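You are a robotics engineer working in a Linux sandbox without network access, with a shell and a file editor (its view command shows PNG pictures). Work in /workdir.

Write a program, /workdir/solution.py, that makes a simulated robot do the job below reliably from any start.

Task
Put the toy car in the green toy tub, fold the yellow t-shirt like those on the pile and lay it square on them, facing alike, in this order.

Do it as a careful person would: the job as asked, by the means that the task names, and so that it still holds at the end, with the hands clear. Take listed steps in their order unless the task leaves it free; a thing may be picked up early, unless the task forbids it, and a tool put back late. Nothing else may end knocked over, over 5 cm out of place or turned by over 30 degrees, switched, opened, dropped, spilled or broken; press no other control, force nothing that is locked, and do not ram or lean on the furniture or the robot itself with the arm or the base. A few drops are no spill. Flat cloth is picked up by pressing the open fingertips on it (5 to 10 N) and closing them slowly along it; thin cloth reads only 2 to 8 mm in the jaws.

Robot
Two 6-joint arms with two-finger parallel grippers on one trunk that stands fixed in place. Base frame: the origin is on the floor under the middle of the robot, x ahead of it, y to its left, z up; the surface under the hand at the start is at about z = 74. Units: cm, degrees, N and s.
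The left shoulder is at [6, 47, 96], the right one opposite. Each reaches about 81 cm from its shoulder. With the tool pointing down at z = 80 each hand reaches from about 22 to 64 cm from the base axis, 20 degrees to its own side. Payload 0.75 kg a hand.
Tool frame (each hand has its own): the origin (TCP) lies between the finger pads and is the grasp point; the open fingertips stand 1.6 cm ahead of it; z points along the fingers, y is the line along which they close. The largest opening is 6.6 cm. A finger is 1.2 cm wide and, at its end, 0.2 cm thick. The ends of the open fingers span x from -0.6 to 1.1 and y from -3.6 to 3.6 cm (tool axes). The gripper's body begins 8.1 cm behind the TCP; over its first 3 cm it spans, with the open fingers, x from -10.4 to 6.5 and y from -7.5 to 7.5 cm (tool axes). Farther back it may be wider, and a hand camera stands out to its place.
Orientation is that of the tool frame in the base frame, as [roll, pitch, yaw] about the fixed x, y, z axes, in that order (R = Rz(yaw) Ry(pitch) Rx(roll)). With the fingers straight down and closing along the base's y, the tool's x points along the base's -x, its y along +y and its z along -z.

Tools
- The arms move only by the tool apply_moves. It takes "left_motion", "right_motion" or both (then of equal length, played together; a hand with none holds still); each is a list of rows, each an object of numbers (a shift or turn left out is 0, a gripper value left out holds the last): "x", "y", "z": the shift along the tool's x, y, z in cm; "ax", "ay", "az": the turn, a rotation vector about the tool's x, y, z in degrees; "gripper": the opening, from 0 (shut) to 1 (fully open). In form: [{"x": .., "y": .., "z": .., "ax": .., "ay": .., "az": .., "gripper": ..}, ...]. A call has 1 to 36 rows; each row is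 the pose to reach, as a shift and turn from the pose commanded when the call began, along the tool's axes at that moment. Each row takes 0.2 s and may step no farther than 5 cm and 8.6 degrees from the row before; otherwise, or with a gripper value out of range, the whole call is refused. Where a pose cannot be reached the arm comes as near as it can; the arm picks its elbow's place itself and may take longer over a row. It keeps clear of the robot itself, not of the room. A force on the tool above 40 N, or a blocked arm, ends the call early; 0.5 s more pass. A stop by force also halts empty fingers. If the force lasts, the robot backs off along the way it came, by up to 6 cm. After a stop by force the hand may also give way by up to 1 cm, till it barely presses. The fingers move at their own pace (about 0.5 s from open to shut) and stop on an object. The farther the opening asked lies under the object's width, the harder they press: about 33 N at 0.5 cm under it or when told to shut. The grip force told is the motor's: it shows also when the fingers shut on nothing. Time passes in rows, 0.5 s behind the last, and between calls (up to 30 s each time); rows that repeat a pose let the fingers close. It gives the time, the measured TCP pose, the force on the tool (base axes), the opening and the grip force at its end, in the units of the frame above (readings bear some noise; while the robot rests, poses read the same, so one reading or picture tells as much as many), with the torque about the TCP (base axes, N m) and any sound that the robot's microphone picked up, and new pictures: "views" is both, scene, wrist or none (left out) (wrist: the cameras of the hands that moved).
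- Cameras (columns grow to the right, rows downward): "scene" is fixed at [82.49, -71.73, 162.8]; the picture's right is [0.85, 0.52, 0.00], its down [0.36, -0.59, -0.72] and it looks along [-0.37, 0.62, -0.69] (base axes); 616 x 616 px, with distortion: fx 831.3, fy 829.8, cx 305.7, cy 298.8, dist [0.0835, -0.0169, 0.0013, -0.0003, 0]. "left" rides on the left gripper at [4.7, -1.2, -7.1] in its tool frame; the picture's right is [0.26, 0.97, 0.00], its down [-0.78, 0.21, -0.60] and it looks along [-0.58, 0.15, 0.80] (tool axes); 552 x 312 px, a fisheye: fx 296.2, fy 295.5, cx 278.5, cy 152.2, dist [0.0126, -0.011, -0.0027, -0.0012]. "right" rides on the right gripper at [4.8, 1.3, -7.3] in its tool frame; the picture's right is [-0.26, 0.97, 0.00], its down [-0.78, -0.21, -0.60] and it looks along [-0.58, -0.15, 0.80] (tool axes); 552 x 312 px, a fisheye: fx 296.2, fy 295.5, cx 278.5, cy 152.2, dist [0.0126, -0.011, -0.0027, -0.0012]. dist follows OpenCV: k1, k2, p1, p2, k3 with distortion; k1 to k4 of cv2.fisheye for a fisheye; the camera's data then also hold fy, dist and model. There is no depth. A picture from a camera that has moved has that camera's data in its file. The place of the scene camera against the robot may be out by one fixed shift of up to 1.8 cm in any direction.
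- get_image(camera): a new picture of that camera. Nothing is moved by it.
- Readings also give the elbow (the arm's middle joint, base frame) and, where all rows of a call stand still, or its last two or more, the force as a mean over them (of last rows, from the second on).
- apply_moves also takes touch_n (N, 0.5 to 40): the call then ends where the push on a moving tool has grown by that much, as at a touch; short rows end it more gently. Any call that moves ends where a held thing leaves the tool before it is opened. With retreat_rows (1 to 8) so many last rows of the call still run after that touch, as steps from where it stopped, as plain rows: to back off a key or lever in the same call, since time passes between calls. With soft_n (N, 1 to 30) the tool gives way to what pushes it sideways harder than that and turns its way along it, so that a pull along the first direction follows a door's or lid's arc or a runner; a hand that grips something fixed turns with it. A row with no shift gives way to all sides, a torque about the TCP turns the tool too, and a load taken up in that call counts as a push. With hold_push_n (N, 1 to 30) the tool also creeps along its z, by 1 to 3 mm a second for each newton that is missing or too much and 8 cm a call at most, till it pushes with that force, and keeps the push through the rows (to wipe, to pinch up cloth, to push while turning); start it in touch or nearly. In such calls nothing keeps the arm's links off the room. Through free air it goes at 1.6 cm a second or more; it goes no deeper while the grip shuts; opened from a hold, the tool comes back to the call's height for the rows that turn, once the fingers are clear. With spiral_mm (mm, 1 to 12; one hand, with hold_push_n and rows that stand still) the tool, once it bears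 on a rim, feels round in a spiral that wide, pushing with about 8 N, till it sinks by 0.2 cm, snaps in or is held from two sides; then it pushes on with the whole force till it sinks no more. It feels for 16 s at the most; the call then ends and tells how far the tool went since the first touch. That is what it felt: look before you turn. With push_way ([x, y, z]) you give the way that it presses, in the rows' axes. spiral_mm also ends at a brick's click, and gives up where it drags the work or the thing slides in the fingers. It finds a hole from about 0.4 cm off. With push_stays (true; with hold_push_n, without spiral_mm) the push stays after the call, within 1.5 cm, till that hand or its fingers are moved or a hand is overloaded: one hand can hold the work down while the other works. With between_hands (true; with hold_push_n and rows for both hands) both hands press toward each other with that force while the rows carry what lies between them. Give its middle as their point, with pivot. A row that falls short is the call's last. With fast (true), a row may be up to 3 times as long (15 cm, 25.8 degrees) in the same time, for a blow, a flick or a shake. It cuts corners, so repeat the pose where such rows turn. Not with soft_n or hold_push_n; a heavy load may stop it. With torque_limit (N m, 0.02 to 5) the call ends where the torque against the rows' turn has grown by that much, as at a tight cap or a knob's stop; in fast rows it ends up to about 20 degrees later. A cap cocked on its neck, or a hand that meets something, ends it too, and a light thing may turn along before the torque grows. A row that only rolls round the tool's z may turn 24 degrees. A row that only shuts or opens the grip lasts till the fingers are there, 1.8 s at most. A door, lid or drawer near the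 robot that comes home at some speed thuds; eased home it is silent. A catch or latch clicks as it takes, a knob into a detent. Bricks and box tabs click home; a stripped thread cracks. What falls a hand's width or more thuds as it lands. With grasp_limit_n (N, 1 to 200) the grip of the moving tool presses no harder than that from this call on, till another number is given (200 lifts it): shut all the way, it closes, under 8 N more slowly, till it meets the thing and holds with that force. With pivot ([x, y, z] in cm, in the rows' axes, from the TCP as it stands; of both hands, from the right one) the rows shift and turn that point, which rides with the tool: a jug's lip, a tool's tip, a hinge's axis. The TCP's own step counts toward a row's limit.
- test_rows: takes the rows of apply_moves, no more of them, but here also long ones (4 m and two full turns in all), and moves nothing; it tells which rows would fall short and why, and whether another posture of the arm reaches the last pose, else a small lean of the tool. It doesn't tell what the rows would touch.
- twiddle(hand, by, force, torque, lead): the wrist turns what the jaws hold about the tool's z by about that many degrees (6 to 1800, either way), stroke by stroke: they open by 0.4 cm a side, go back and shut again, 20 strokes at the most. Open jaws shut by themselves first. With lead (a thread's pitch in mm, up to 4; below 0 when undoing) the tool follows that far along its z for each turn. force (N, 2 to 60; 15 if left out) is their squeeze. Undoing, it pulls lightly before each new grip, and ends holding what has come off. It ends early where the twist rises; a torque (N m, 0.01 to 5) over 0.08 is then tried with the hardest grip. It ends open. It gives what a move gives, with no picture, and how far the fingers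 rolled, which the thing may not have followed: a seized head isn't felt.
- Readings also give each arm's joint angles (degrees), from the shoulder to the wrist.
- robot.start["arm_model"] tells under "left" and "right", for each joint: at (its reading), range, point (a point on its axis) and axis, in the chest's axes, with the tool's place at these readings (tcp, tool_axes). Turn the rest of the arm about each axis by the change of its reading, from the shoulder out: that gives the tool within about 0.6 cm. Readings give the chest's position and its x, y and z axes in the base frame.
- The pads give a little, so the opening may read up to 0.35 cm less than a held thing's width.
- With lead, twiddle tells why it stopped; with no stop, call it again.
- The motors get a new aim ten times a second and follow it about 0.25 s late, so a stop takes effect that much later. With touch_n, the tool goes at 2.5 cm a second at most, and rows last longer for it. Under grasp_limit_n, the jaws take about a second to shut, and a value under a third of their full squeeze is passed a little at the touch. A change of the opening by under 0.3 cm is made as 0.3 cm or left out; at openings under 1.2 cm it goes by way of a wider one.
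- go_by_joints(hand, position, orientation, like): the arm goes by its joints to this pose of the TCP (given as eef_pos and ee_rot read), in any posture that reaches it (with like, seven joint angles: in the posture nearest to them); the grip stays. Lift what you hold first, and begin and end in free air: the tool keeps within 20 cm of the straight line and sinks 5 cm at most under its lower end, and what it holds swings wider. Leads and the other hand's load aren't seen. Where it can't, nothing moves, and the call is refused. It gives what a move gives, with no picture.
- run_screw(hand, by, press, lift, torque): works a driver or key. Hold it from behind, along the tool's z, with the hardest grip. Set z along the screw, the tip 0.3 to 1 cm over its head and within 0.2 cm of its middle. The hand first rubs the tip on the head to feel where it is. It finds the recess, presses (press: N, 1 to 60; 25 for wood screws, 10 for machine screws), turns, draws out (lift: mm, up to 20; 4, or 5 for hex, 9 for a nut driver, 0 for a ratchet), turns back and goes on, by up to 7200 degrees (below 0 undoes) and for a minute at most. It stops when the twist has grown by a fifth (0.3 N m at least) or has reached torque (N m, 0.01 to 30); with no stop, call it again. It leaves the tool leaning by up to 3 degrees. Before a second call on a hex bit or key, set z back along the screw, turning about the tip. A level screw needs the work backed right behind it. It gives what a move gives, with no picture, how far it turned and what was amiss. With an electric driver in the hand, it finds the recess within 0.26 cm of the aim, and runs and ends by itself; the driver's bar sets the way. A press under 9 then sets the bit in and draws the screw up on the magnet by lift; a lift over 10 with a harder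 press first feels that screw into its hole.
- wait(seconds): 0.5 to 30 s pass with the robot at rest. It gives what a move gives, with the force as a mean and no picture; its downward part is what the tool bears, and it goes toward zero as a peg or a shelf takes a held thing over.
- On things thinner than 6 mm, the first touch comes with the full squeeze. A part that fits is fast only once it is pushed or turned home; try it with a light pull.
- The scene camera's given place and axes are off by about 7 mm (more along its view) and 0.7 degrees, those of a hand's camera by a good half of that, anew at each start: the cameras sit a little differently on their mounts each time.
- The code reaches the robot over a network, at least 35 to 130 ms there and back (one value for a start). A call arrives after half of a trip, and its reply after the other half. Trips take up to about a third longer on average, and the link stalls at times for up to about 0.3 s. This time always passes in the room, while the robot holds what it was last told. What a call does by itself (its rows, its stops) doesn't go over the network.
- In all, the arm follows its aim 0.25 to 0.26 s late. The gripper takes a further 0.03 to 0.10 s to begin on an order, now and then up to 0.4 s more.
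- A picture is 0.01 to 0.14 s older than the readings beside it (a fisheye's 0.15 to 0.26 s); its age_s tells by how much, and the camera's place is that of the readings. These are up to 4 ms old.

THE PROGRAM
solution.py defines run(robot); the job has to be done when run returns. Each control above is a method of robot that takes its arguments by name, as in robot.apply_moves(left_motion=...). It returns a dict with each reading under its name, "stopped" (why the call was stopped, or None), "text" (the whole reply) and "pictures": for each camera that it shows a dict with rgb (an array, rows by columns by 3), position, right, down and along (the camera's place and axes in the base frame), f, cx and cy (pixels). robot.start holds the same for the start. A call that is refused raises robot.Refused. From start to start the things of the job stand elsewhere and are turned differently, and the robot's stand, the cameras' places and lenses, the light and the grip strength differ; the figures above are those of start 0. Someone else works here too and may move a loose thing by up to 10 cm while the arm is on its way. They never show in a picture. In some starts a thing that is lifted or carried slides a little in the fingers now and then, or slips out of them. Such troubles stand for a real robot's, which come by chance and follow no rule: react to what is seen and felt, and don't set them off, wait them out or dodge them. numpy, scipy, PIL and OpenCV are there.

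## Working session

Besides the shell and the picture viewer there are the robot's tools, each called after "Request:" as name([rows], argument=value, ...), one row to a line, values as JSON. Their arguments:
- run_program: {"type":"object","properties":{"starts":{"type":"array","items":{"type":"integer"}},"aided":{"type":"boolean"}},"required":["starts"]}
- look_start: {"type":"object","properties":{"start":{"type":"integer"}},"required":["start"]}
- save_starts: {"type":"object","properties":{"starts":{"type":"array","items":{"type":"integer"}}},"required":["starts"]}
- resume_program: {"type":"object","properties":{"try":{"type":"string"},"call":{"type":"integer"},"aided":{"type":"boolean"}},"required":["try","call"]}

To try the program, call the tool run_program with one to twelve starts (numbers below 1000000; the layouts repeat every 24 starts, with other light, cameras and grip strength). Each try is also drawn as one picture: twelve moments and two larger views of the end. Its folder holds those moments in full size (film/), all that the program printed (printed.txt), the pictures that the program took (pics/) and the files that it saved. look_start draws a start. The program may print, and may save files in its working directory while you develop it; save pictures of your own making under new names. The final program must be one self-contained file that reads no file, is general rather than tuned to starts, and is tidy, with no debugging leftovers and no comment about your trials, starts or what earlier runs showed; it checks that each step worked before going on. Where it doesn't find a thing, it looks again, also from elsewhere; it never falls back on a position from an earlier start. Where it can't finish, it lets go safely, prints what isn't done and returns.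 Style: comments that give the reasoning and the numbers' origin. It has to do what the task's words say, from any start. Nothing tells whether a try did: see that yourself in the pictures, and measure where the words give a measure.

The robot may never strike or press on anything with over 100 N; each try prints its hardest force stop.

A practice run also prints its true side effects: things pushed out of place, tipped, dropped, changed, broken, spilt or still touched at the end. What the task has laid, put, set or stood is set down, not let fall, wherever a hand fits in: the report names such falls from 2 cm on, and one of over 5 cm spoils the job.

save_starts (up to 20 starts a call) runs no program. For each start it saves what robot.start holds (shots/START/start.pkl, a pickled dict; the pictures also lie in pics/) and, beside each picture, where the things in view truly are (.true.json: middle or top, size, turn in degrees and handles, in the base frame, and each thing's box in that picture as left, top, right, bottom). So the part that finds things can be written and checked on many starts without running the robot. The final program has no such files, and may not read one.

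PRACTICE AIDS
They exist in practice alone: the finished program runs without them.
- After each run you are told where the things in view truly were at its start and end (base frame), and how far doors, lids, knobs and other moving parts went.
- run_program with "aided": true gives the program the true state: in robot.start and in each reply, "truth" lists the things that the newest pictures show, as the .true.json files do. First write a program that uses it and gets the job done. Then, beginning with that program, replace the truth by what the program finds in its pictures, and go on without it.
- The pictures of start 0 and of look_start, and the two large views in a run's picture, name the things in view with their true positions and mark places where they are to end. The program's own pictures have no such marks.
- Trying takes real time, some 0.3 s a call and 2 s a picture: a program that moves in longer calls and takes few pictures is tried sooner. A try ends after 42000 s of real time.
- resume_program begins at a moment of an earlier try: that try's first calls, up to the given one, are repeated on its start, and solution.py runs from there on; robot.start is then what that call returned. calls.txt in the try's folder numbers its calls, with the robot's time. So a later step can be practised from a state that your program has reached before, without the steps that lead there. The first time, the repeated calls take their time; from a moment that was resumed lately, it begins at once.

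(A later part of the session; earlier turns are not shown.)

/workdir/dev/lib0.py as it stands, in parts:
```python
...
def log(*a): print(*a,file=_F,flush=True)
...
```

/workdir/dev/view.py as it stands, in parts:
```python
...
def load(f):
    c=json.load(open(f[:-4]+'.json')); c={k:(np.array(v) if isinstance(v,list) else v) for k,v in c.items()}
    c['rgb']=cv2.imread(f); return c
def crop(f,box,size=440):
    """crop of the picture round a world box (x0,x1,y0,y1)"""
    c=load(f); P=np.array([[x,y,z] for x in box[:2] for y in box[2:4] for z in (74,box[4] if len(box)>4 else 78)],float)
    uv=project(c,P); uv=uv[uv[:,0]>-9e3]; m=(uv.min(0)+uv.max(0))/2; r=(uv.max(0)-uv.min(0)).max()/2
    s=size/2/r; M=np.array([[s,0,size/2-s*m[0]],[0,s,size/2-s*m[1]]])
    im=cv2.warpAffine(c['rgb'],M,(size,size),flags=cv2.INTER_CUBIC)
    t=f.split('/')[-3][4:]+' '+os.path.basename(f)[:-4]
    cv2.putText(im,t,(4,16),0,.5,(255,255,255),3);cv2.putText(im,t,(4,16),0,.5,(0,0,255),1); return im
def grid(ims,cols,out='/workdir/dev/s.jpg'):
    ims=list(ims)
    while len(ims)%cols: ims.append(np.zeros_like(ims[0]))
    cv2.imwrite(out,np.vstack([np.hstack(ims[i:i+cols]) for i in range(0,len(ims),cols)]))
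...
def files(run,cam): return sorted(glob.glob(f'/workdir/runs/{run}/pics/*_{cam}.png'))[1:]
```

Request:
run_program(starts=[2,3,8,9,11,13,16,23,0,22], aided=true)

```text
start 2: the program ran to its end; ended at 169 s after 68 calls; force stops 0; side effects: none; picture: runs/009_start2/film.png
truly, at the start (base frame, cm): toy car middle [34.1, 5.4, 76.2], turned 75.0 degrees; toy tub top [47.3, 14.6, 74.4], turned -100.0 degrees; yellow t-shirt middle [49.2, -24.7, 74.2], its own corners (two of the hem, then the upper outer ends) [[28.9, -44.7, 74.2], [23.8, -11.8, 74.2], [56.7, 2.0, 74.3], [64.5, -47.9, 74.3]], the middle of its top edge [69.2, -21.6, 74.2], 100% lying open; green toy tub middle [47.3, 14.6, 76.2], turned -100.0 degrees
truly, at the end (base frame, cm): toy car middle [34.1, 5.4, 76.2], turned 75.0 degrees; toy tub top [47.3, 14.6, 74.4], turned -100.0 degrees; yellow t-shirt middle [45.0, -27.6, 74.3], its own corners (two of the hem, then the upper outer ends) [[25.3, -47.2, 74.2], [20.4, -16.0, 75.4], [52.4, -1.0, 74.2], [60.2, -49.7, 74.2]], the middle of its top edge [64.7, -24.7, 74.2], 100% lying open; folded blue t-shirt middle [37.0, -67.7, 77.1], turned -96.0 degrees; folded red t-shirt middle [38.0, -68.0, 75.0], turned -99.0 degrees; green toy tub middle [47.3, 14.6, 76.2], turned -100.0 degrees

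start 3: the program ran to its end; ended at 158 s after 68 calls; force stops 0; side effects: none; picture: runs/009_start3/film.png
truly, at the start (base frame, cm): toy car middle [22.9, -3.1, 76.2], turned -28.0 degrees; toy tub top [43.2, 8.4, 74.4], turned -88.0 degrees; yellow t-shirt middle [48.1, -23.9, 74.2], its own corners (two of the hem, then the upper outer ends) [[27.2, -43.3, 74.2], [23.1, -10.2, 74.2], [56.4, 2.5, 74.3], [62.6, -47.6, 74.3]], the middle of its top edge [68.2, -21.5, 74.2], 100% lying open; green toy tub middle [43.2, 8.4, 76.2], turned -88.0 degrees; folded blue t-shirt middle [44.7, -66.3, 77.1], turned -72.0 degrees; folded red t-shirt middle [45.7, -65.2, 75.0], turned -75.0 degrees
truly, at the end (base frame, cm): toy car middle [22.9, -3.1, 76.2], turned -28.0 degrees; toy tub top [43.2, 8.4, 74.4], turned -88.0 degrees; yellow t-shirt middle [42.9, -26.0, 74.3], its own corners (two of the hem, then the upper outer ends) [[21.6, -43.2, 74.6], [19.6, -12.4, 74.1], [52.9, -0.3, 74.2], [56.1, -48.9, 74.1]], the middle of its top edge [62.8, -25.2, 74.2], 100% lying open; folded blue t-shirt middle [44.7, -66.3, 77.1], turned -72.0 degrees; folded red t-shirt middle [45.7, -65.2, 75.0], turned -75.0 degrees; green toy tub middle [43.2, 8.4, 76.2], turned -88.0 degrees

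start 8: the program ran to its end; ended at 178 s after 68 calls; force stops 0; side effects: none; picture: runs/009_start8/film.png
truly, at the start (base frame, cm): toy car middle [29.4, 6.4, 76.2], turned -46.0 degrees; toy tub top [48.9, 13.0, 74.4], turned -103.0 degrees; yellow t-shirt middle [48.1, -23.9, 74.2], its own corners (two of the hem, then the upper outer ends) [[27.2, -43.3, 74.2], [23.1, -10.2, 74.2], [56.4, 2.5, 74.3], [62.6, -47.5, 74.3]], the middle of its top edge [68.2, -21.4, 74.2], 100% lying open; green toy tub middle [48.9, 13.0, 76.2], turned -103.0 degrees
truly, at the end (base frame, cm): toy car middle [29.4, 6.4, 76.2], turned -46.0 degrees; toy tub top [48.9, 13.0, 74.4], turned -103.0 degrees; yellow t-shirt middle [41.8, -26.2, 74.3], its own corners (two of the hem, then the upper outer ends) [[20.6, -43.8, 74.2], [19.6, -14.1, 73.6], [50.3, -0.2, 74.1], [55.4, -50.0, 74.1]], the middle of its top edge [61.7, -24.3, 74.2], 100% lying open; folded blue t-shirt middle [37.1, -62.3, 77.1], turned -90.0 degrees; folded red t-shirt middle [38.1, -62.0, 75.0], turned -92.0 degrees; green toy tub middle [48.9, 13.0, 76.2], turned -103.0 degrees

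start 9: the program ran to its end; ended at 190 s after 68 calls; force stops 0; side effects: none; picture: runs/009_start9/film.png
truly, at the start (base frame, cm): toy car middle [38.5, 17.3, 76.2], turned -74.0 degrees; toy tub top [56.8, 15.8, 74.4], turned -86.0 degrees; yellow t-shirt middle [50.2, -24.7, 74.2], its own corners (two of the hem, then the upper outer ends) [[29.1, -43.9, 74.2], [25.3, -10.8, 74.2], [58.8, 1.6, 74.3], [64.4, -48.5, 74.3]], the middle of its top edge [70.4, -22.5, 74.2], 100% lying open; green toy tub middle [56.8, 15.8, 76.2], turned -86.0 degrees
truly, at the end (base frame, cm): toy car middle [38.5, 17.3, 76.2], turned -74.0 degrees; toy tub top [56.8, 15.8, 74.4], turned -86.0 degrees; yellow t-shirt middle [45.1, -26.8, 74.3], its own corners (two of the hem, then the upper outer ends) [[24.1, -44.8, 74.2], [21.0, -13.0, 74.3], [54.4, -0.7, 74.2], [58.8, -49.8, 74.3]], the middle of its top edge [64.9, -25.2, 74.2], 100% lying open; folded blue t-shirt middle [43.1, -59.9, 77.1], turned -103.0 degrees; folded red t-shirt middle [44.0, -60.0, 75.0], turned -105.0 degrees; green toy tub middle [56.8, 15.8, 76.2], turned -86.0 degrees

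start 11: the program ran to its end; ended at 164 s after 68 calls; force stops 0; side effects: none; picture: runs/009_start11/film.png
truly, at the start (base frame, cm): toy car middle [41.1, -6.3, 76.2], turned 83.0 degrees; toy tub top [55.3, 9.3, 74.4], turned -56.0 degrees; yellow t-shirt middle [47.3, -30.1, 74.2], its own corners (two of the hem, then the upper outer ends) [[26.1, -49.2, 74.2], [22.5, -16.0, 74.2], [56.1, -3.8, 74.3], [61.4, -54.0, 74.3]], the middle of its top edge [67.5, -28.0, 74.2], 100% lying open; green toy tub middle [55.3, 9.3, 76.2], turned -56.0 degrees
truly, at the end (base frame, cm): toy car middle [41.1, -6.3, 76.2], turned 83.0 degrees; toy tub top [55.3, 9.3, 74.4], turned -56.0 degrees; yellow t-shirt middle [44.4, -33.1, 74.3], its own corners (two of the hem, then the upper outer ends) [[22.8, -50.2, 74.2], [21.5, -17.9, 75.0], [54.3, -7.5, 74.2], [57.2, -56.4, 74.6]], the middle of its top edge [64.3, -32.2, 74.2], 100% lying open; folded blue t-shirt middle [48.4, -73.4, 77.1], turned -63.0 degrees; folded red t-shirt middle [49.1, -73.0, 75.0], turned -65.0 degrees; green toy tub middle [55.3, 9.3, 76.2], turned -56.0 degrees

start 13: the program ran to its end; ended at 153 s after 68 calls; force stops 0; side effects: none; picture: runs/009_start13/film.png
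truly, at the start (base frame, cm): toy car middle [36.4, 13.4, 76.2], turned 7.0 degrees; toy tub top [49.7, 11.8, 74.4], turned -99.0 degrees; yellow t-shirt middle [48.1, -23.9, 74.2], its own corners (two of the hem, then the upper outer ends) [[27.2, -43.3, 74.2], [23.1, -10.2, 74.2], [56.4, 2.5, 74.3], [62.6, -47.5, 74.3]], the middle of its top edge [68.2, -21.4, 74.2], 100% lying open; green toy tub middle [49.7, 11.8, 76.2], turned -99.0 degrees
truly, at the end (base frame, cm): toy car middle [36.4, 13.4, 76.2], turned 7.0 degrees; toy tub top [49.7, 11.8, 74.4], turned -99.0 degrees; yellow t-shirt middle [44.5, -27.4, 74.3], its own corners (two of the hem, then the upper outer ends) [[22.4, -43.6, 74.4], [21.8, -11.5, 74.7], [55.6, -2.2, 74.2], [56.3, -50.7, 74.7]], the middle of its top edge [64.3, -27.5, 74.2], 100% lying open; folded blue t-shirt middle [41.8, -63.9, 77.1], turned -75.0 degrees; folded red t-shirt middle [42.8, -62.7, 75.0], turned -78.0 degrees; green toy tub middle [49.7, 11.8, 76.2], turned -99.0 degrees

start 16: the program ran to its end; ended at 162 s after 68 calls; force stops 0; side effects: none; picture: runs/009_start16/film.png
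truly, at the start (base frame, cm): toy car middle [36.5, 7.2, 76.2], turned 20.0 degrees; toy tub top [56.4, 10.5, 74.4], turned -89.0 degrees; yellow t-shirt middle [48.1, -28.9, 74.2], its own corners (two of the hem, then the upper outer ends) [[27.2, -48.3, 74.2], [23.1, -15.2, 74.2], [56.4, -2.5, 74.3], [62.6, -52.6, 74.3]], the middle of its top edge [68.2, -26.5, 74.2], 100% lying open; folded blue t-shirt middle [41.4, -64.3, 77.1], turned -95.0 degrees; folded red t-shirt middle [42.4, -64.5, 75.0], turned -98.0 degrees; green toy tub middle [56.4, 10.5, 76.2], turned -89.0 degrees
truly, at the end (base frame, cm): toy car middle [36.5, 7.2, 76.2], turned 20.0 degrees; toy tub top [56.4, 10.5, 74.4], turned -89.0 degrees; yellow t-shirt middle [41.9, -31.3, 74.3], its own corners (two of the hem, then the upper outer ends) [[19.9, -47.8, 73.3], [18.9, -17.4, 72.8], [52.4, -5.9, 74.2], [54.5, -54.8, 74.1]], the middle of its top edge [61.8, -30.9, 74.2], 100% lying open; folded blue t-shirt middle [41.4, -64.3, 77.1], turned -95.0 degrees; folded red t-shirt middle [42.4, -64.5, 75.0], turned -98.0 degrees; green toy tub middle [56.4, 10.5, 76.2], turned -89.0 degrees

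start 23: the program ran to its end; ended at 156 s after 68 calls; force stops 0; side effects: none; picture: runs/009_start23/film.png
truly, at the start (base frame, cm): toy car middle [34.0, 2.9, 76.2], turned 119.0 degrees; toy tub top [49.0, 14.5, 74.4], turned -65.0 degrees; yellow t-shirt middle [47.6, -24.0, 74.2], its own corners (two of the hem, then the upper outer ends) [[27.6, -44.3, 74.2], [22.0, -11.5, 74.2], [54.6, 2.8, 74.3], [63.2, -46.9, 74.3]], the middle of its top edge [67.6, -20.5, 74.2], 100% lying open; green toy tub middle [49.0, 14.5, 76.2], turned -65.0 degrees
truly, at the end (base frame, cm): toy car middle [34.0, 2.9, 76.2], turned 119.0 degrees; toy tub top [49.0, 14.5, 74.4], turned -65.0 degrees; yellow t-shirt middle [43.6, -25.8, 74.3], its own corners (two of the hem, then the upper outer ends) [[23.1, -44.7, 74.3], [19.9, -14.8, 74.2], [51.4, 0.6, 74.2], [58.2, -48.9, 74.2]], the middle of its top edge [63.4, -23.2, 74.2], 100% lying open; folded blue t-shirt middle [42.2, -67.8, 77.1], turned -111.0 degrees; folded red t-shirt middle [43.1, -67.5, 75.0], turned -113.0 degrees; green toy tub middle [49.0, 14.5, 76.2], turned -65.0 degrees

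start 0: the program ran to its end; ended at 177 s after 68 calls; force stops 0; side effects: none; picture: runs/009_start0/film.png
truly, at the start (base frame, cm): toy car middle [36.4, 4.7, 76.2], turned 9.0 degrees; toy tub top [56.8, 14.3, 74.4], turned -116.0 degrees; yellow t-shirt middle [53.1, -23.9, 74.2], its own corners (two of the hem, then the upper outer ends) [[32.2, -43.3, 74.2], [28.1, -10.2, 74.2], [61.4, 2.5, 74.3], [67.6, -47.6, 74.3]], the middle of its top edge [73.2, -21.5, 74.2], 100% lying open; green toy tub middle [56.8, 14.3, 76.2], turned -116.0 degrees
truly, at the end (base frame, cm): toy car middle [36.4, 4.7, 76.2], turned 9.0 degrees; toy tub top [56.8, 14.3, 74.4], turned -116.0 degrees; yellow t-shirt middle [49.0, -27.4, 74.3], its own corners (two of the hem, then the upper outer ends) [[29.2, -46.8, 74.2], [24.2, -15.5, 73.1], [56.2, -0.8, 74.2], [63.9, -50.3, 74.2]], the middle of its top edge [68.7, -24.4, 74.2], 100% lying open; folded blue t-shirt middle [47.9, -66.8, 77.1], turned -109.0 degrees; folded red t-shirt middle [48.8, -66.6, 75.0], turned -111.0 degrees; green toy tub middle [56.8, 14.3, 76.2], turned -116.0 degrees

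start 22: the program ran to its end; ended at 151 s after 68 calls; force stops 0; side effects: none; picture: runs/009_start22/film.png
truly, at the start (base frame, cm): toy car middle [35.0, 0.7, 76.2], turned -21.0 degrees; toy tub top [57.2, 11.8, 74.4], turned -91.0 degrees; yellow t-shirt middle [53.1, -23.9, 74.2], its own corners (two of the hem, then the upper outer ends) [[32.2, -43.3, 74.2], [28.1, -10.2, 74.2], [61.4, 2.5, 74.3], [67.6, -47.6, 74.3]], the middle of its top edge [73.2, -21.5, 74.2], 100% lying open; green toy tub middle [57.2, 11.8, 76.2], turned -91.0 degrees; folded blue t-shirt middle [49.7, -69.2, 77.1], turned -77.0 degrees
truly, at the end (base frame, cm): toy car middle [35.0, 0.7, 76.2], turned -21.0 degrees; toy tub top [57.2, 11.8, 74.4], turned -91.0 degrees; yellow t-shirt middle [48.8, -24.9, 74.3], its own corners (two of the hem, then the upper outer ends) [[27.2, -42.5, 74.2], [25.8, -10.2, 74.6], [58.6, 0.9, 74.2], [61.4, -49.1, 74.1]], the middle of its top edge [68.7, -23.9, 74.2], 100% lying open; folded blue t-shirt middle [49.7, -69.2, 77.1], turned -77.0 degrees; folded red t-shirt middle [50.7, -67.9, 75.0], turned -79.0 degrees; green toy tub middle [57.2, 11.8, 76.2], turned -91.0 degrees
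```

```bash
cd /workdir; grep -h RES runs/009_*/log.txt | sed 's/RES //' | python3 -c "
import sys,re
L=[]
for l in sys.stdin:
    v=[float(x) for x in re.findall(r'-?\d+\.?\d*',l.replace('f0','').replace('z0',''))]; L.append(v)
L.sort(key=lambda v:(v[2],v[3],v[4]))
for v in L: print('(%g,%g) w%g F%g s%d f0 %.0f z%.1f | %.2f %.0f | %.2f %.0f'%(v[0],v[1],v[2],v[3],v[4],v[6],v[7],v[8],v[9],v[10],v[11]))
"; grep -v TRUTH runs/009_start9/log.txt | head -24 | cut -c1-150
```

```text
(17,16.6) w2.5 F5 s1 f0 8 z75.6 | 0.34 33 | 0.34 33
(17,16.6) w2.5 F5 s1 f0 7 z75.8 | 0.00 22 | 0.00 22
(0,0) w2.5 F5 s2 f0 16 z75.8 | 0.19 33 | 0.19 34
(17,-16.6) w2.5 F5 s2 f0 8 z75.7 | 0.17 33 | 0.17 33
(8,-16.6) w2.5 F7 s1 f0 14 z75.9 | 0.19 33 | 0.16 33
(31.5,-24.6) w2.5 F7 s1 f0 9 z75.7 | 0.20 33 | 0.20 33
(0,0) w2.5 F7 s1 f0 14 z75.7 | 0.14 33 | 0.14 33
(0,0) w2.5 F7 s1 f0 4 z76.5 | 1.97 0 | 0.00 26
(17,-16.6) w2.5 F7 s1 f0 11 z75.8 | 0.00 24 | 0.00 23
(31.5,-24.6) w2.5 F7 s2 f0 9 z75.9 | 0.38 26 | 0.38 26
(31.5,-24.6) w2.5 F7 s2 f0 10 z75.8 | 0.26 22 | 0.21 21
(0,-11) w2.5 F7 s2 f0 5 z75.8 | 0.00 26 | 0.00 26
(0,0) w2.5 F7 s2 f0 5 z75.9 | 0.20 33 | 0.20 33
(8,16.6) w2.5 F7 s2 f0 8 z75.5 | 0.40 24 | 0.36 24
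(17,16.6) w2.5 F10 s1 f0 12 z75.9 | 0.33 33 | 0.33 33
(0,11) w2.5 F10 s1 f0 15 z76.0 | 0.73 3 | 0.00 26
(17,16.6) w2.5 F10 s1 f0 11 z75.8 | 0.21 24 | 0.17 24
(31.5,-24.6) w2.5 F10 s2 f0 12 z75.8 | 0.23 33 | 0.23 33
(0,-11) w2.5 F10 s2 f0 13 z76.0 | 0.00 26 | 0.00 26
(31.5,-24.6) w2.5 F10 s2 f0 12 z75.8 | 0.00 17 | 0.00 17
(8,-16.6) w3 F5 s1 f0 7 z75.9 | 0.46 6 | 0.23 32
(17,-16.6) w3 F5 s1 f0 9 z75.7 | 0.32 33 | 0.32 33
(8,-16.6) w3 F5 s1 f0 10 z75.9 | 0.20 33 | 0.20 34
(17,16.6) w3 F5 s1 f0 8 z75.5 | 0.32 33 | 0.32 33
(0,0) w3 F5 s2 f0 4 z76.0 | 0.21 34 | 0.20 33
(31.5,-24.6) w3 F5 s2 f0 9 z75.9 | 0.36 26 | 0.36 26
(0,-11) w3 F5 s2 f0 13 z75.8 | 0.28 24 | 0.28 24
(17,-16.6) w3 F5 s2 f0 9 z75.8 | 0.38 24 | 0.38 24
(0,11) w3 F5 s2 f0 10 z75.8 | 0.33 33 | 0.33 33
(0,-11) w3 F7 s1 f0 7 z75.9 | 0.38 33 | 0.35 33
(0,11) w3 F7 s2 f0 7 z76.0 | 0.32 33 | 0.32 33
(8,-16.6) w3 F7 s2 f0 10 z75.8 | 0.31 26 | 0.31 26
(8,-16.6) w3 F7 s2 f0 11 z75.7 | 0.25 33 | 0.25 33
(0,11) w3 F7 s2 f0 9 z75.9 | 0.19 33 | 0.19 34
(17,16.6) w3 F7 s2 f0 8 z75.8 | 0.19 33 | 0.19 34
(0,-11) w3 F7 s2 f0 7 z75.8 | 0.36 33 | 0.32 33
(17,16.6) w3 F10 s1 f0 12 z75.6 | 0.35 14 | 0.32 13
(17,-16.6) w3 F10 s2 f0 12 z75.8 | 0.21 33 | 0.20 33
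(8,-16.6) w3 F10 s2 f0 10 z75.7 | 0.46 0 | 0.20 33
(0,-11) w3 F10 s2 f0 17 z75.8 | 0.33 33 | 0.33 33
(17,16.6) w3.5 F5 s1 f0 8 z76.0 | 0.51 6 | 0.49 6
(31.5,-24.6) w3.5 F5 s2 f0 9 z75.7 | 0.29 33 | 0.29 33
(8,-16.6) w3.5 F7 s1 f0 16 z75.8 | 0.24 33 | 0.22 32
(17,-16.6) w3.5 F7 s1 f0 9 z75.9 | 0.32 33 | 0.32 33
(8,-16.6) w3.5 F7 s1 f0 7 z75.7 | 0.36 33 | 0.32 33
(0,11) w3.5 F7 s1 f0 8 z75.8 | 0.35 24 | 0.35 24
(0,11) w3.5 F7 s2 f0 5 z76.3 | 3.03 0 | 0.00 24
(0,11) w3.5 F7 s2 f0 9 z75.7 | 0.34 33 | 0.32 34
(17,16.6) w3.5 F10 s1 f0 12 z76.0 | 0.43 11 | 0.43 12
(31.5,-24.6) w3.5 F10 s2 f0 13 z75.8 | 0.20 34 | 0.20 33
(8,16.6) w4 F5 s1 f0 7 z76.0 | 0.30 33 | 0.30 33
(0,-11) w4 F5 s1 f0 16 z75.7 | 0.43 7 | 0.41 5
(0,11) w4 F5 s1 f0 7 z75.8 | 0.29 33 | 0.29 33
(8,16.6) w4 F5 s1 f0 7 z75.7 | 0.29 33 | 0.29 34
(8,16.6) w4 F5 s2 f0 7 z75.7 | 0.31 33 | 0.31 33
(0,-11) w4 F7 s1 f0 6 z75.9 | 0.35 5 | 0.29 3
(0,-11) w4 F7 s1 f0 9 z75.9 | 0.42 7 | 0.40 6
(8,16.6) w4 F7 s1 f0 10 z75.9 | 0.38 24 | 0.38 24
(0,0) w4 F7 s1 f0 8 z75.8 | 0.35 14 | 0.35 14
(31.5,-24.6) w4 F7 s2 f0 10 z75.8 | 0.32 33 | 0.30 32
(17,16.6) w4 F7 s2 f0 10 z75.8 | 0.32 33 | 0.32 33
(8,-16.6) w4 F7 s2 f0 8 z75.8 | 0.49 7 | 0.35 2
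(0,0) w4 F10 s1 f0 9 z75.9 | 0.22 33 | 0.22 33
(0,11) w4 F10 s1 f0 12 z75.8 | 0.32 33 | 0.32 33
(0,11) w4 F10 s1 f0 15 z75.6 | 0.90 3 | 0.40 12
(8,16.6) w4 F10 s1 f0 11 z75.8 | 0.25 6 | 0.25 6
(8,16.6) w4 F10 s2 f0 13 z75.9 | 0.97 2 | 0.33 33
(8,16.6) w4 F10 s2 f0 14 z76.0 | 0.33 33 | 0.32 33
(8,16.6) w4 F10 s2 f0 17 z75.8 | 0.54 3 | 0.54 4
(17,-16.6) w4 F10 s2 f0 12 z75.8 | 0.36 24 | 0.36 24
(17,-16.6) w5 F5 s1 f0 7 z75.9 | 0.38 11 | 0.36 11
(0,-11) w5 F5 s1 f0 6 z75.8 | 0.32 33 | 0.29 34
(0,0) w5 F5 s1 f0 16 z75.8 | 0.32 24 | 0.32 24
(0,0) w5 F7 s1 f0 18 z75.7 | 0.34 33 | 0.34 33
(8,-16.6) w5 F7 s1 f0 10 z75.8 | 0.33 33 | 0.30 33
(0,0) w5 F7 s2 f0 17 z75.9 | 0.55 1 | 0.29 33
(8,16.6) w5 F10 s1 f0 11 z75.8 | 0.36 12 | 0.36 12
(31.5,-24.6) w5 F10 s1 f0 12 z75.8 | 0.40 8 | 0.36 8
(17,-16.6) w5 F10 s2 f0 12 z75.9 | 0.30 33 | 0.30 33
(17,-16.6) w5 F10 s2 f0 12 z75.8 | 0.30 33 | 0.30 33
1 obs l t 6.6 cmd [ 42.6  -5.8 108.1] err [-0.   0.3  0.1] F [-6.1, 13.8, -3.4] op 6.6 0.1  
2 above r t 10.4 cmd [ 30.9 -38.   76.3] err [-0.1  0.7  0. ] F [0.2, 0.4, 3.5] op 3.0 0.0  
3 press r t 12.9 cmd [ 31.  -38.7  76.3] err [ 0.1  0.9 -0.5] F [-1.3, 1.8, 16.9] op 3.02 0.7  
4 pinch r t 22.3 cmd [ 31.  -38.7  75. ] err [0.2 0.8 0.8] F [1.0, 0.7, 12.0] op 0.33 32.7  
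5 lift r t 23.5 cmd [ 31.  -38.7  79.5] err [-0.7  0.5 -0.1] F [0.9, -0.2, -5.9] op 0.33 32.8  
RES (0, -11) 3.0 10.0 2 0 f0 16.9 z0 75.79 (0.33, 32.7) (0.33, 32.8) 3.6
6 down r t 24.7 cmd [ 31.  -38.7  75.6] err [-0.2  0.7  0.7] F [-0.8, -0.3, 3.1] op 0.33 33.4  
7 open r t 31.5 cmd [ 31.  -38.7  75.6] err [-0.2  0.7  0.5] F [-0.7, -0.9, 2.3] op 4.0 0.0  
8 lift r t 33.0 cmd [ 31.  -38.7  80.6] err [-0.8  0.5  0.1] F [-1.0, 1.4, -5.8] op 4.0 0.0  
10 above r t 36.9 cmd [ 43.8 -40.5  76.3] err [-0.6  0.8 -0.4] F [-6.7, -1.1, 4.7] op 2.5 0.0  
11 press r t 39.5 cmd [ 44.4 -41.3  76.3] err [-0.3  1.1 -0.5] F [-7.4, 1.3, 10.8] op 2.5 0.1  
12 pinch r t 42.8 cmd [ 44.4 -41.3  75. ] err [0.  0.8 0.8] F [-4.1, -0.2, 11.7] op 0.0 23.8  
13 lift r t 44.0 cmd [ 44.4 -41.3  79.4] err [-0.8  0.7 -0.4] F [3.6, 1.7, -5.6] op 0.0 23.2  
RES (17, -16.6) 2.5 7.0 1 0 f0 10.8 z0 75.77 (0.0, 23.8) (0.0, 23.2) 3.3
14 down r t 45.2 cmd [ 44.4 -41.3  75.9] err [-0.2  0.8  0.5] F [1.8, -0.4, 2.9] op 0.0 23.1  
15 open r t 46.8 cmd [ 44.4 -41.3  75.9] err [-0.4  0.8  0.4] F [-3.3, 0.7, 1.1] op 3.0 0.0  
16 lift r t 48.4 cmd [ 44.4 -41.3  80.9] err [-0.9  0.8 -0.6] F [-0.7, 0.2, -6.4] op 3.0 0.0  
18 above r t 52.2 cmd [ 27.6 -17.8  76.3] err [-0.2  0.1  0.7] F [-3.3, -4.3, 2.8] op 3.0 0.0  
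19 press r t 54.8 cmd [ 27.8 -17.9  76.3] err [-0.2  0.3 -0.5] F [-4.1, -5.3, 10.3] op 3.0 0.6  
20 pinch r t 59.0 cmd [ 27.8 -17.9  75. ] err [-0.1  0.5  0.8] F [-2.3, -4.2, 9.1] op 0.33 32.8  
21 lift r t 60.2 cmd [ 27.8 -17.9  79.5] err [-0.5 -0.1 -0.4] F [0.2, 0.1, -6.8] op 0.33 33.0  
RES (0, 11) 3.0 5.0 2 1 f0 10.3 z0 75.81 (0.33, 32.8) (0.33, 33.0) 3.3
22 down r t 61.4 cmd [ 27.8 -17.9  75.9] err [-0.1  0.5  0.5] F [-0.7, -1.3, 3.7] op 0.33 32.9  
23 open r t 73.5 cmd [ 27.8 -17.9  75.9] err [-0.2  0.3  0.1] F [0.3, -0.6, 0.0] op 4.03 0.1  
```

```bash
cd /workdir; cat > /tmp/a.py <<'E'
import pickle,glob,numpy as np
n=0
for d in sorted(glob.glob('/workdir/runs/009_*')):
    L=pickle.load(open(d+'/log.pkl','rb')); out=[]
    for i,e in enumerate(L):
        if e['tag']=='pinch':
            r=e['rep']; r2=L[i+1]['rep']; out.append('%.1fs %.2f/%.0f>%.0f'%(r['time']-L[i-1]['rep']['time'],r['right_opening'],r['right_grasp_force'],r2['right_grasp_force']))
            if r['right_grasp_force']<8 and n<7:
                n+=1; print('   >>',d[-7:],[l for l in r['text'].split('\n') if not l.startswith(('left','right','chest'))])
    print(d[-7:],' | '.join(out))
E
python3 /tmp/a.py; head -c 1500 runs/009_start9/calls.txt
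```

```text
_start0 3.6s 0.38/33>33 | 7.2s 0.30/33>33 | 9.4s 0.32/33>33 | 8.8s 0.43/11>12 | 9.3s 0.22/33>33 | 3.2s 0.19/33>33 | 3.8s 0.30/33>33 | 8.4s 0.38/26>26
   >> start11 ['time: 20.8']
   >> start11 ['time: 55.3']
   >> start11 ['time: 120.0', 'stopped in row 12 (right hand): the held thing left the tool; the commanded pose is now the measured one']
start11 7.8s 0.35/5>3 | 9.3s 0.38/11>11 | 1.0s 3.03/0>24 | 3.0s 0.33/33>33 | 4.7s 0.21/34>33 | 4.4s 0.31/26>26 | 3.9s 0.97/2>33 | 3.6s 0.23/33>33
   >> start13 ['time: 21.4']
   >> start13 ['time: 54.1', 'stopped in row 3 (right hand): the held thing left the tool; the commanded pose is now the measured one']
   >> start13 ['time: 74.4']
   >> start13 ['time: 92.6', 'stopped in row 18 (right hand): the held thing left the tool; the commanded pose is now the measured one']
start13 8.5s 0.42/7>6 | 4.7s 0.21/33>33 | 1.6s 0.73/3>26 | 8.4s 0.51/6>6 | 5.8s 0.55/1>33 | 7.2s 0.46/6>32 | 4.6s 0.33/33>33 | 3.7s 0.26/22>21
start16 8.8s 0.43/7>5 | 8.1s 0.32/33>33 | 6.6s 0.34/33>34 | 3.6s 0.34/33>33 | 6.4s 0.34/33>33 | 5.1s 0.25/33>33 | 6.7s 0.31/33>33 | 2.6s 0.20/33>33
_start2 4.2s 0.00/26>26 | 7.0s 0.30/33>33 | 4.9s 0.19/33>34 | 5.2s 0.19/33>34 | 4.0s 0.19/33>34 | 4.4s 0.24/33>32 | 11.9s 0.54/3>4 | 5.1s 0.32/33>32
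start22 4.1s 0.00/26>26 | 4.0s 0.32/33>33 | 4.0s 0.32/33>33 | 6.0s 0.32/33>33 | 3.8s 0.20/33>33 | 2.8s 0.20/33>34 | 9.5s 0.36/12>12 | 9.1s 0.36/26>26
start23 4.2s 0.36/33>33 | 5.4s 0.36/24>24 | 3.7s 0.90/3>12 | 3.2s 0.32/33>33 | 2.4s 0.14/33>33 | 2.8s 0.36/33>33 | 4.3s 0.40/24>24 | 8.6s 0.40/8>8
_start3 6.4s 0.32/33>34 | 3.6s 0.17/33>33 | 4.9s 0.29/33>33 | 7.6s 0.35/14>13 | 1.0s 1.97/0>26 | 3.5s 0.46/0>33 | 4.6s 0.29/33>34 | 5.6s 0.29/33>33
_start8 4.0s 0.28/24>24 | 4.3s 0.38/24>24 | 4.6s 0.35/24>24 | 3.2s 0.21/24>24 | 9.5s 0.32/24>24 | 9.7s 0.49/7>2 | 4.5s 0.38/24>24 | 4.5s 0.00/17>17
_start9 9.4s 0.33/33>33 | 3.3s 0.00/24>23 | 4.2s 0.33/33>33 | 3.6s 0.00/22>22 | 9.4s 0.35/14>14 | 6.3s 0.33/33>33 | 12.6s 0.25/6>6 | 10.0s 0.20/34>33
1 6.6 s apply_moves
2 10.4 s apply_moves
3 12.9 s apply_moves
4 22.3 s apply_moves
5 23.5 s apply_moves
6 24.7 s apply_moves
7 31.5 s apply_moves
8 33.0 s apply_moves
9 33.1 s get_image
10 36.9 s apply_moves
11 39.5 s apply_moves
12 42.8 s apply_moves
13 44.0 s apply_moves
14 45.2 s apply_moves
15 46.8 s apply_moves
16 48.4 s apply_moves
17 48.4 s get_image
18 52.2 s apply_moves
19 54.8 s apply_moves
20 59.0 s apply_moves
21 60.2 s apply_moves
22 61.4 s apply_moves
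23 73.5 s apply_moves
24 75.1 s apply_moves
25 75.2 s get_image
26 78.8 s apply_moves
27 81.3 s apply_moves
28 84.9 s apply_moves
29 86.1 s apply_moves
30 87.1 s apply_moves
31 88.7 s apply_moves
32 90.3 s apply_moves
33 90.3 s get_image
34 93.9 s apply_moves
35 96.5 s apply_moves
36 105.9 s apply_moves
37 107.2 s apply_moves
38 108.3 s apply_moves
39 120.7 s apply_moves
40 122.3 s apply_moves
41 122.4 s get_image
42 126.0 s apply_moves
43 128.6 s apply_moves
44 134.9 s apply_moves
45 136.1 s apply_moves
46 137.3 s apply_moves
47 140.5 s apply_moves
48 142.1 s apply_moves
49 142.1 s get_image
50 144.5 s apply_moves
51 147.1 s apply_moves
52 159.7 s apply_moves
53 160.8 s apply_moves
54 162.0 s apply_moves
55 164.8 s apply_moves
56 166.3 s apply_moves
57 166.4 s get_image
58 169.6 s apply_moves
59 172.2 s apply_moves
60 182.2 s apply_moves
61 183.3 s apply_moves
62 184.3 s apply_moves
63 186.1 s apply_moves
64 187.7 s apply_moves
65 187.7 s get_image
66 189.9 s apply_moves
67 190.0 s get_image
68 190.1 s get_image
```

```bash
cd /workdir
cat > /tmp/v.py <<'E'
exec(open('/workdir/dev/view.py').read())
ims=[crop(f,(28,75,-48,0),400) for f in files('005_start22','scene')]
for s in (3,16,22): ims+= [crop(f,(24,72,-50,0),400) for f in files(f'006_start{s}','scene')[-1:]]
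print(len(ims)); grid(ims,4)
E
python3 /tmp/v.py; cat dev/e2.py | head -40
```

```text
13
def arc(a,b,hgt,n=12):
    return [a+(b-a)*(1-np.cos(t))/2+UP*hgt*np.sin(t) for t in np.linspace(0,np.pi,n+1)[1:]]
def run(robot):
    b=Bot(robot); h='right'; t0=time.time()
    b.go('left',[30,25,100],tool(0))
    S,yaw=frame(b.shirt())
    # right hem corner, closing along the side edge
    b.pinch(h,S(3,-15.5),yaw+90,lean=0)
    p=b.cmd[h][0]; q=S(3,-3.4,77.)
    A=arc(p,q,5.5)
    b.via(h,[(w,None) for w in A[:6]],step=1.5,tag='arc1',views='both',leak=0); b.shirt()
    b.via(h,[(w,None) for w in A[6:]],step=1.5,tag='arc2',views='both',leak=0); b.shirt()
    b.grip(h,[.2,.4,.6,.6],tag='open')
    b.go(h,q+[0,0,12],tag='up',views='both'); b.shirt()
    b.go(h,S(10,-10,100),tool(0,-10),tag='look',views='both'); t=b.shirt()
    tip=np.array(t['own_corners'][3]); 
    g=tip+(S(0,0)-S(3,-3))
    b.pinch(h,g,yaw+90,lean=0)
    p=b.cmd[h][0]; q=S(31.5,3.4,77.)
    A=arc(p,q,10.5)
    b.via(h,[(w,None) for w in A[:6]],step=2,tag='arc1',views='both',leak=0); b.shirt()
    b.via(h,[(w,None) for w in A[6:]],step=2,tag='arc2',views='both',leak=0); b.shirt()
    b.grip(h,[.2,.4,.6,.6],tag='open')
    b.go(h,q+[0,0,12],tag='up',views='both'); b.shirt()
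    b.go(h,S(10,-10,100),tool(0,-10),g=1,tag='look',views='both'); t=b.shirt()
    print('real',time.time()-t0)
    save()
```

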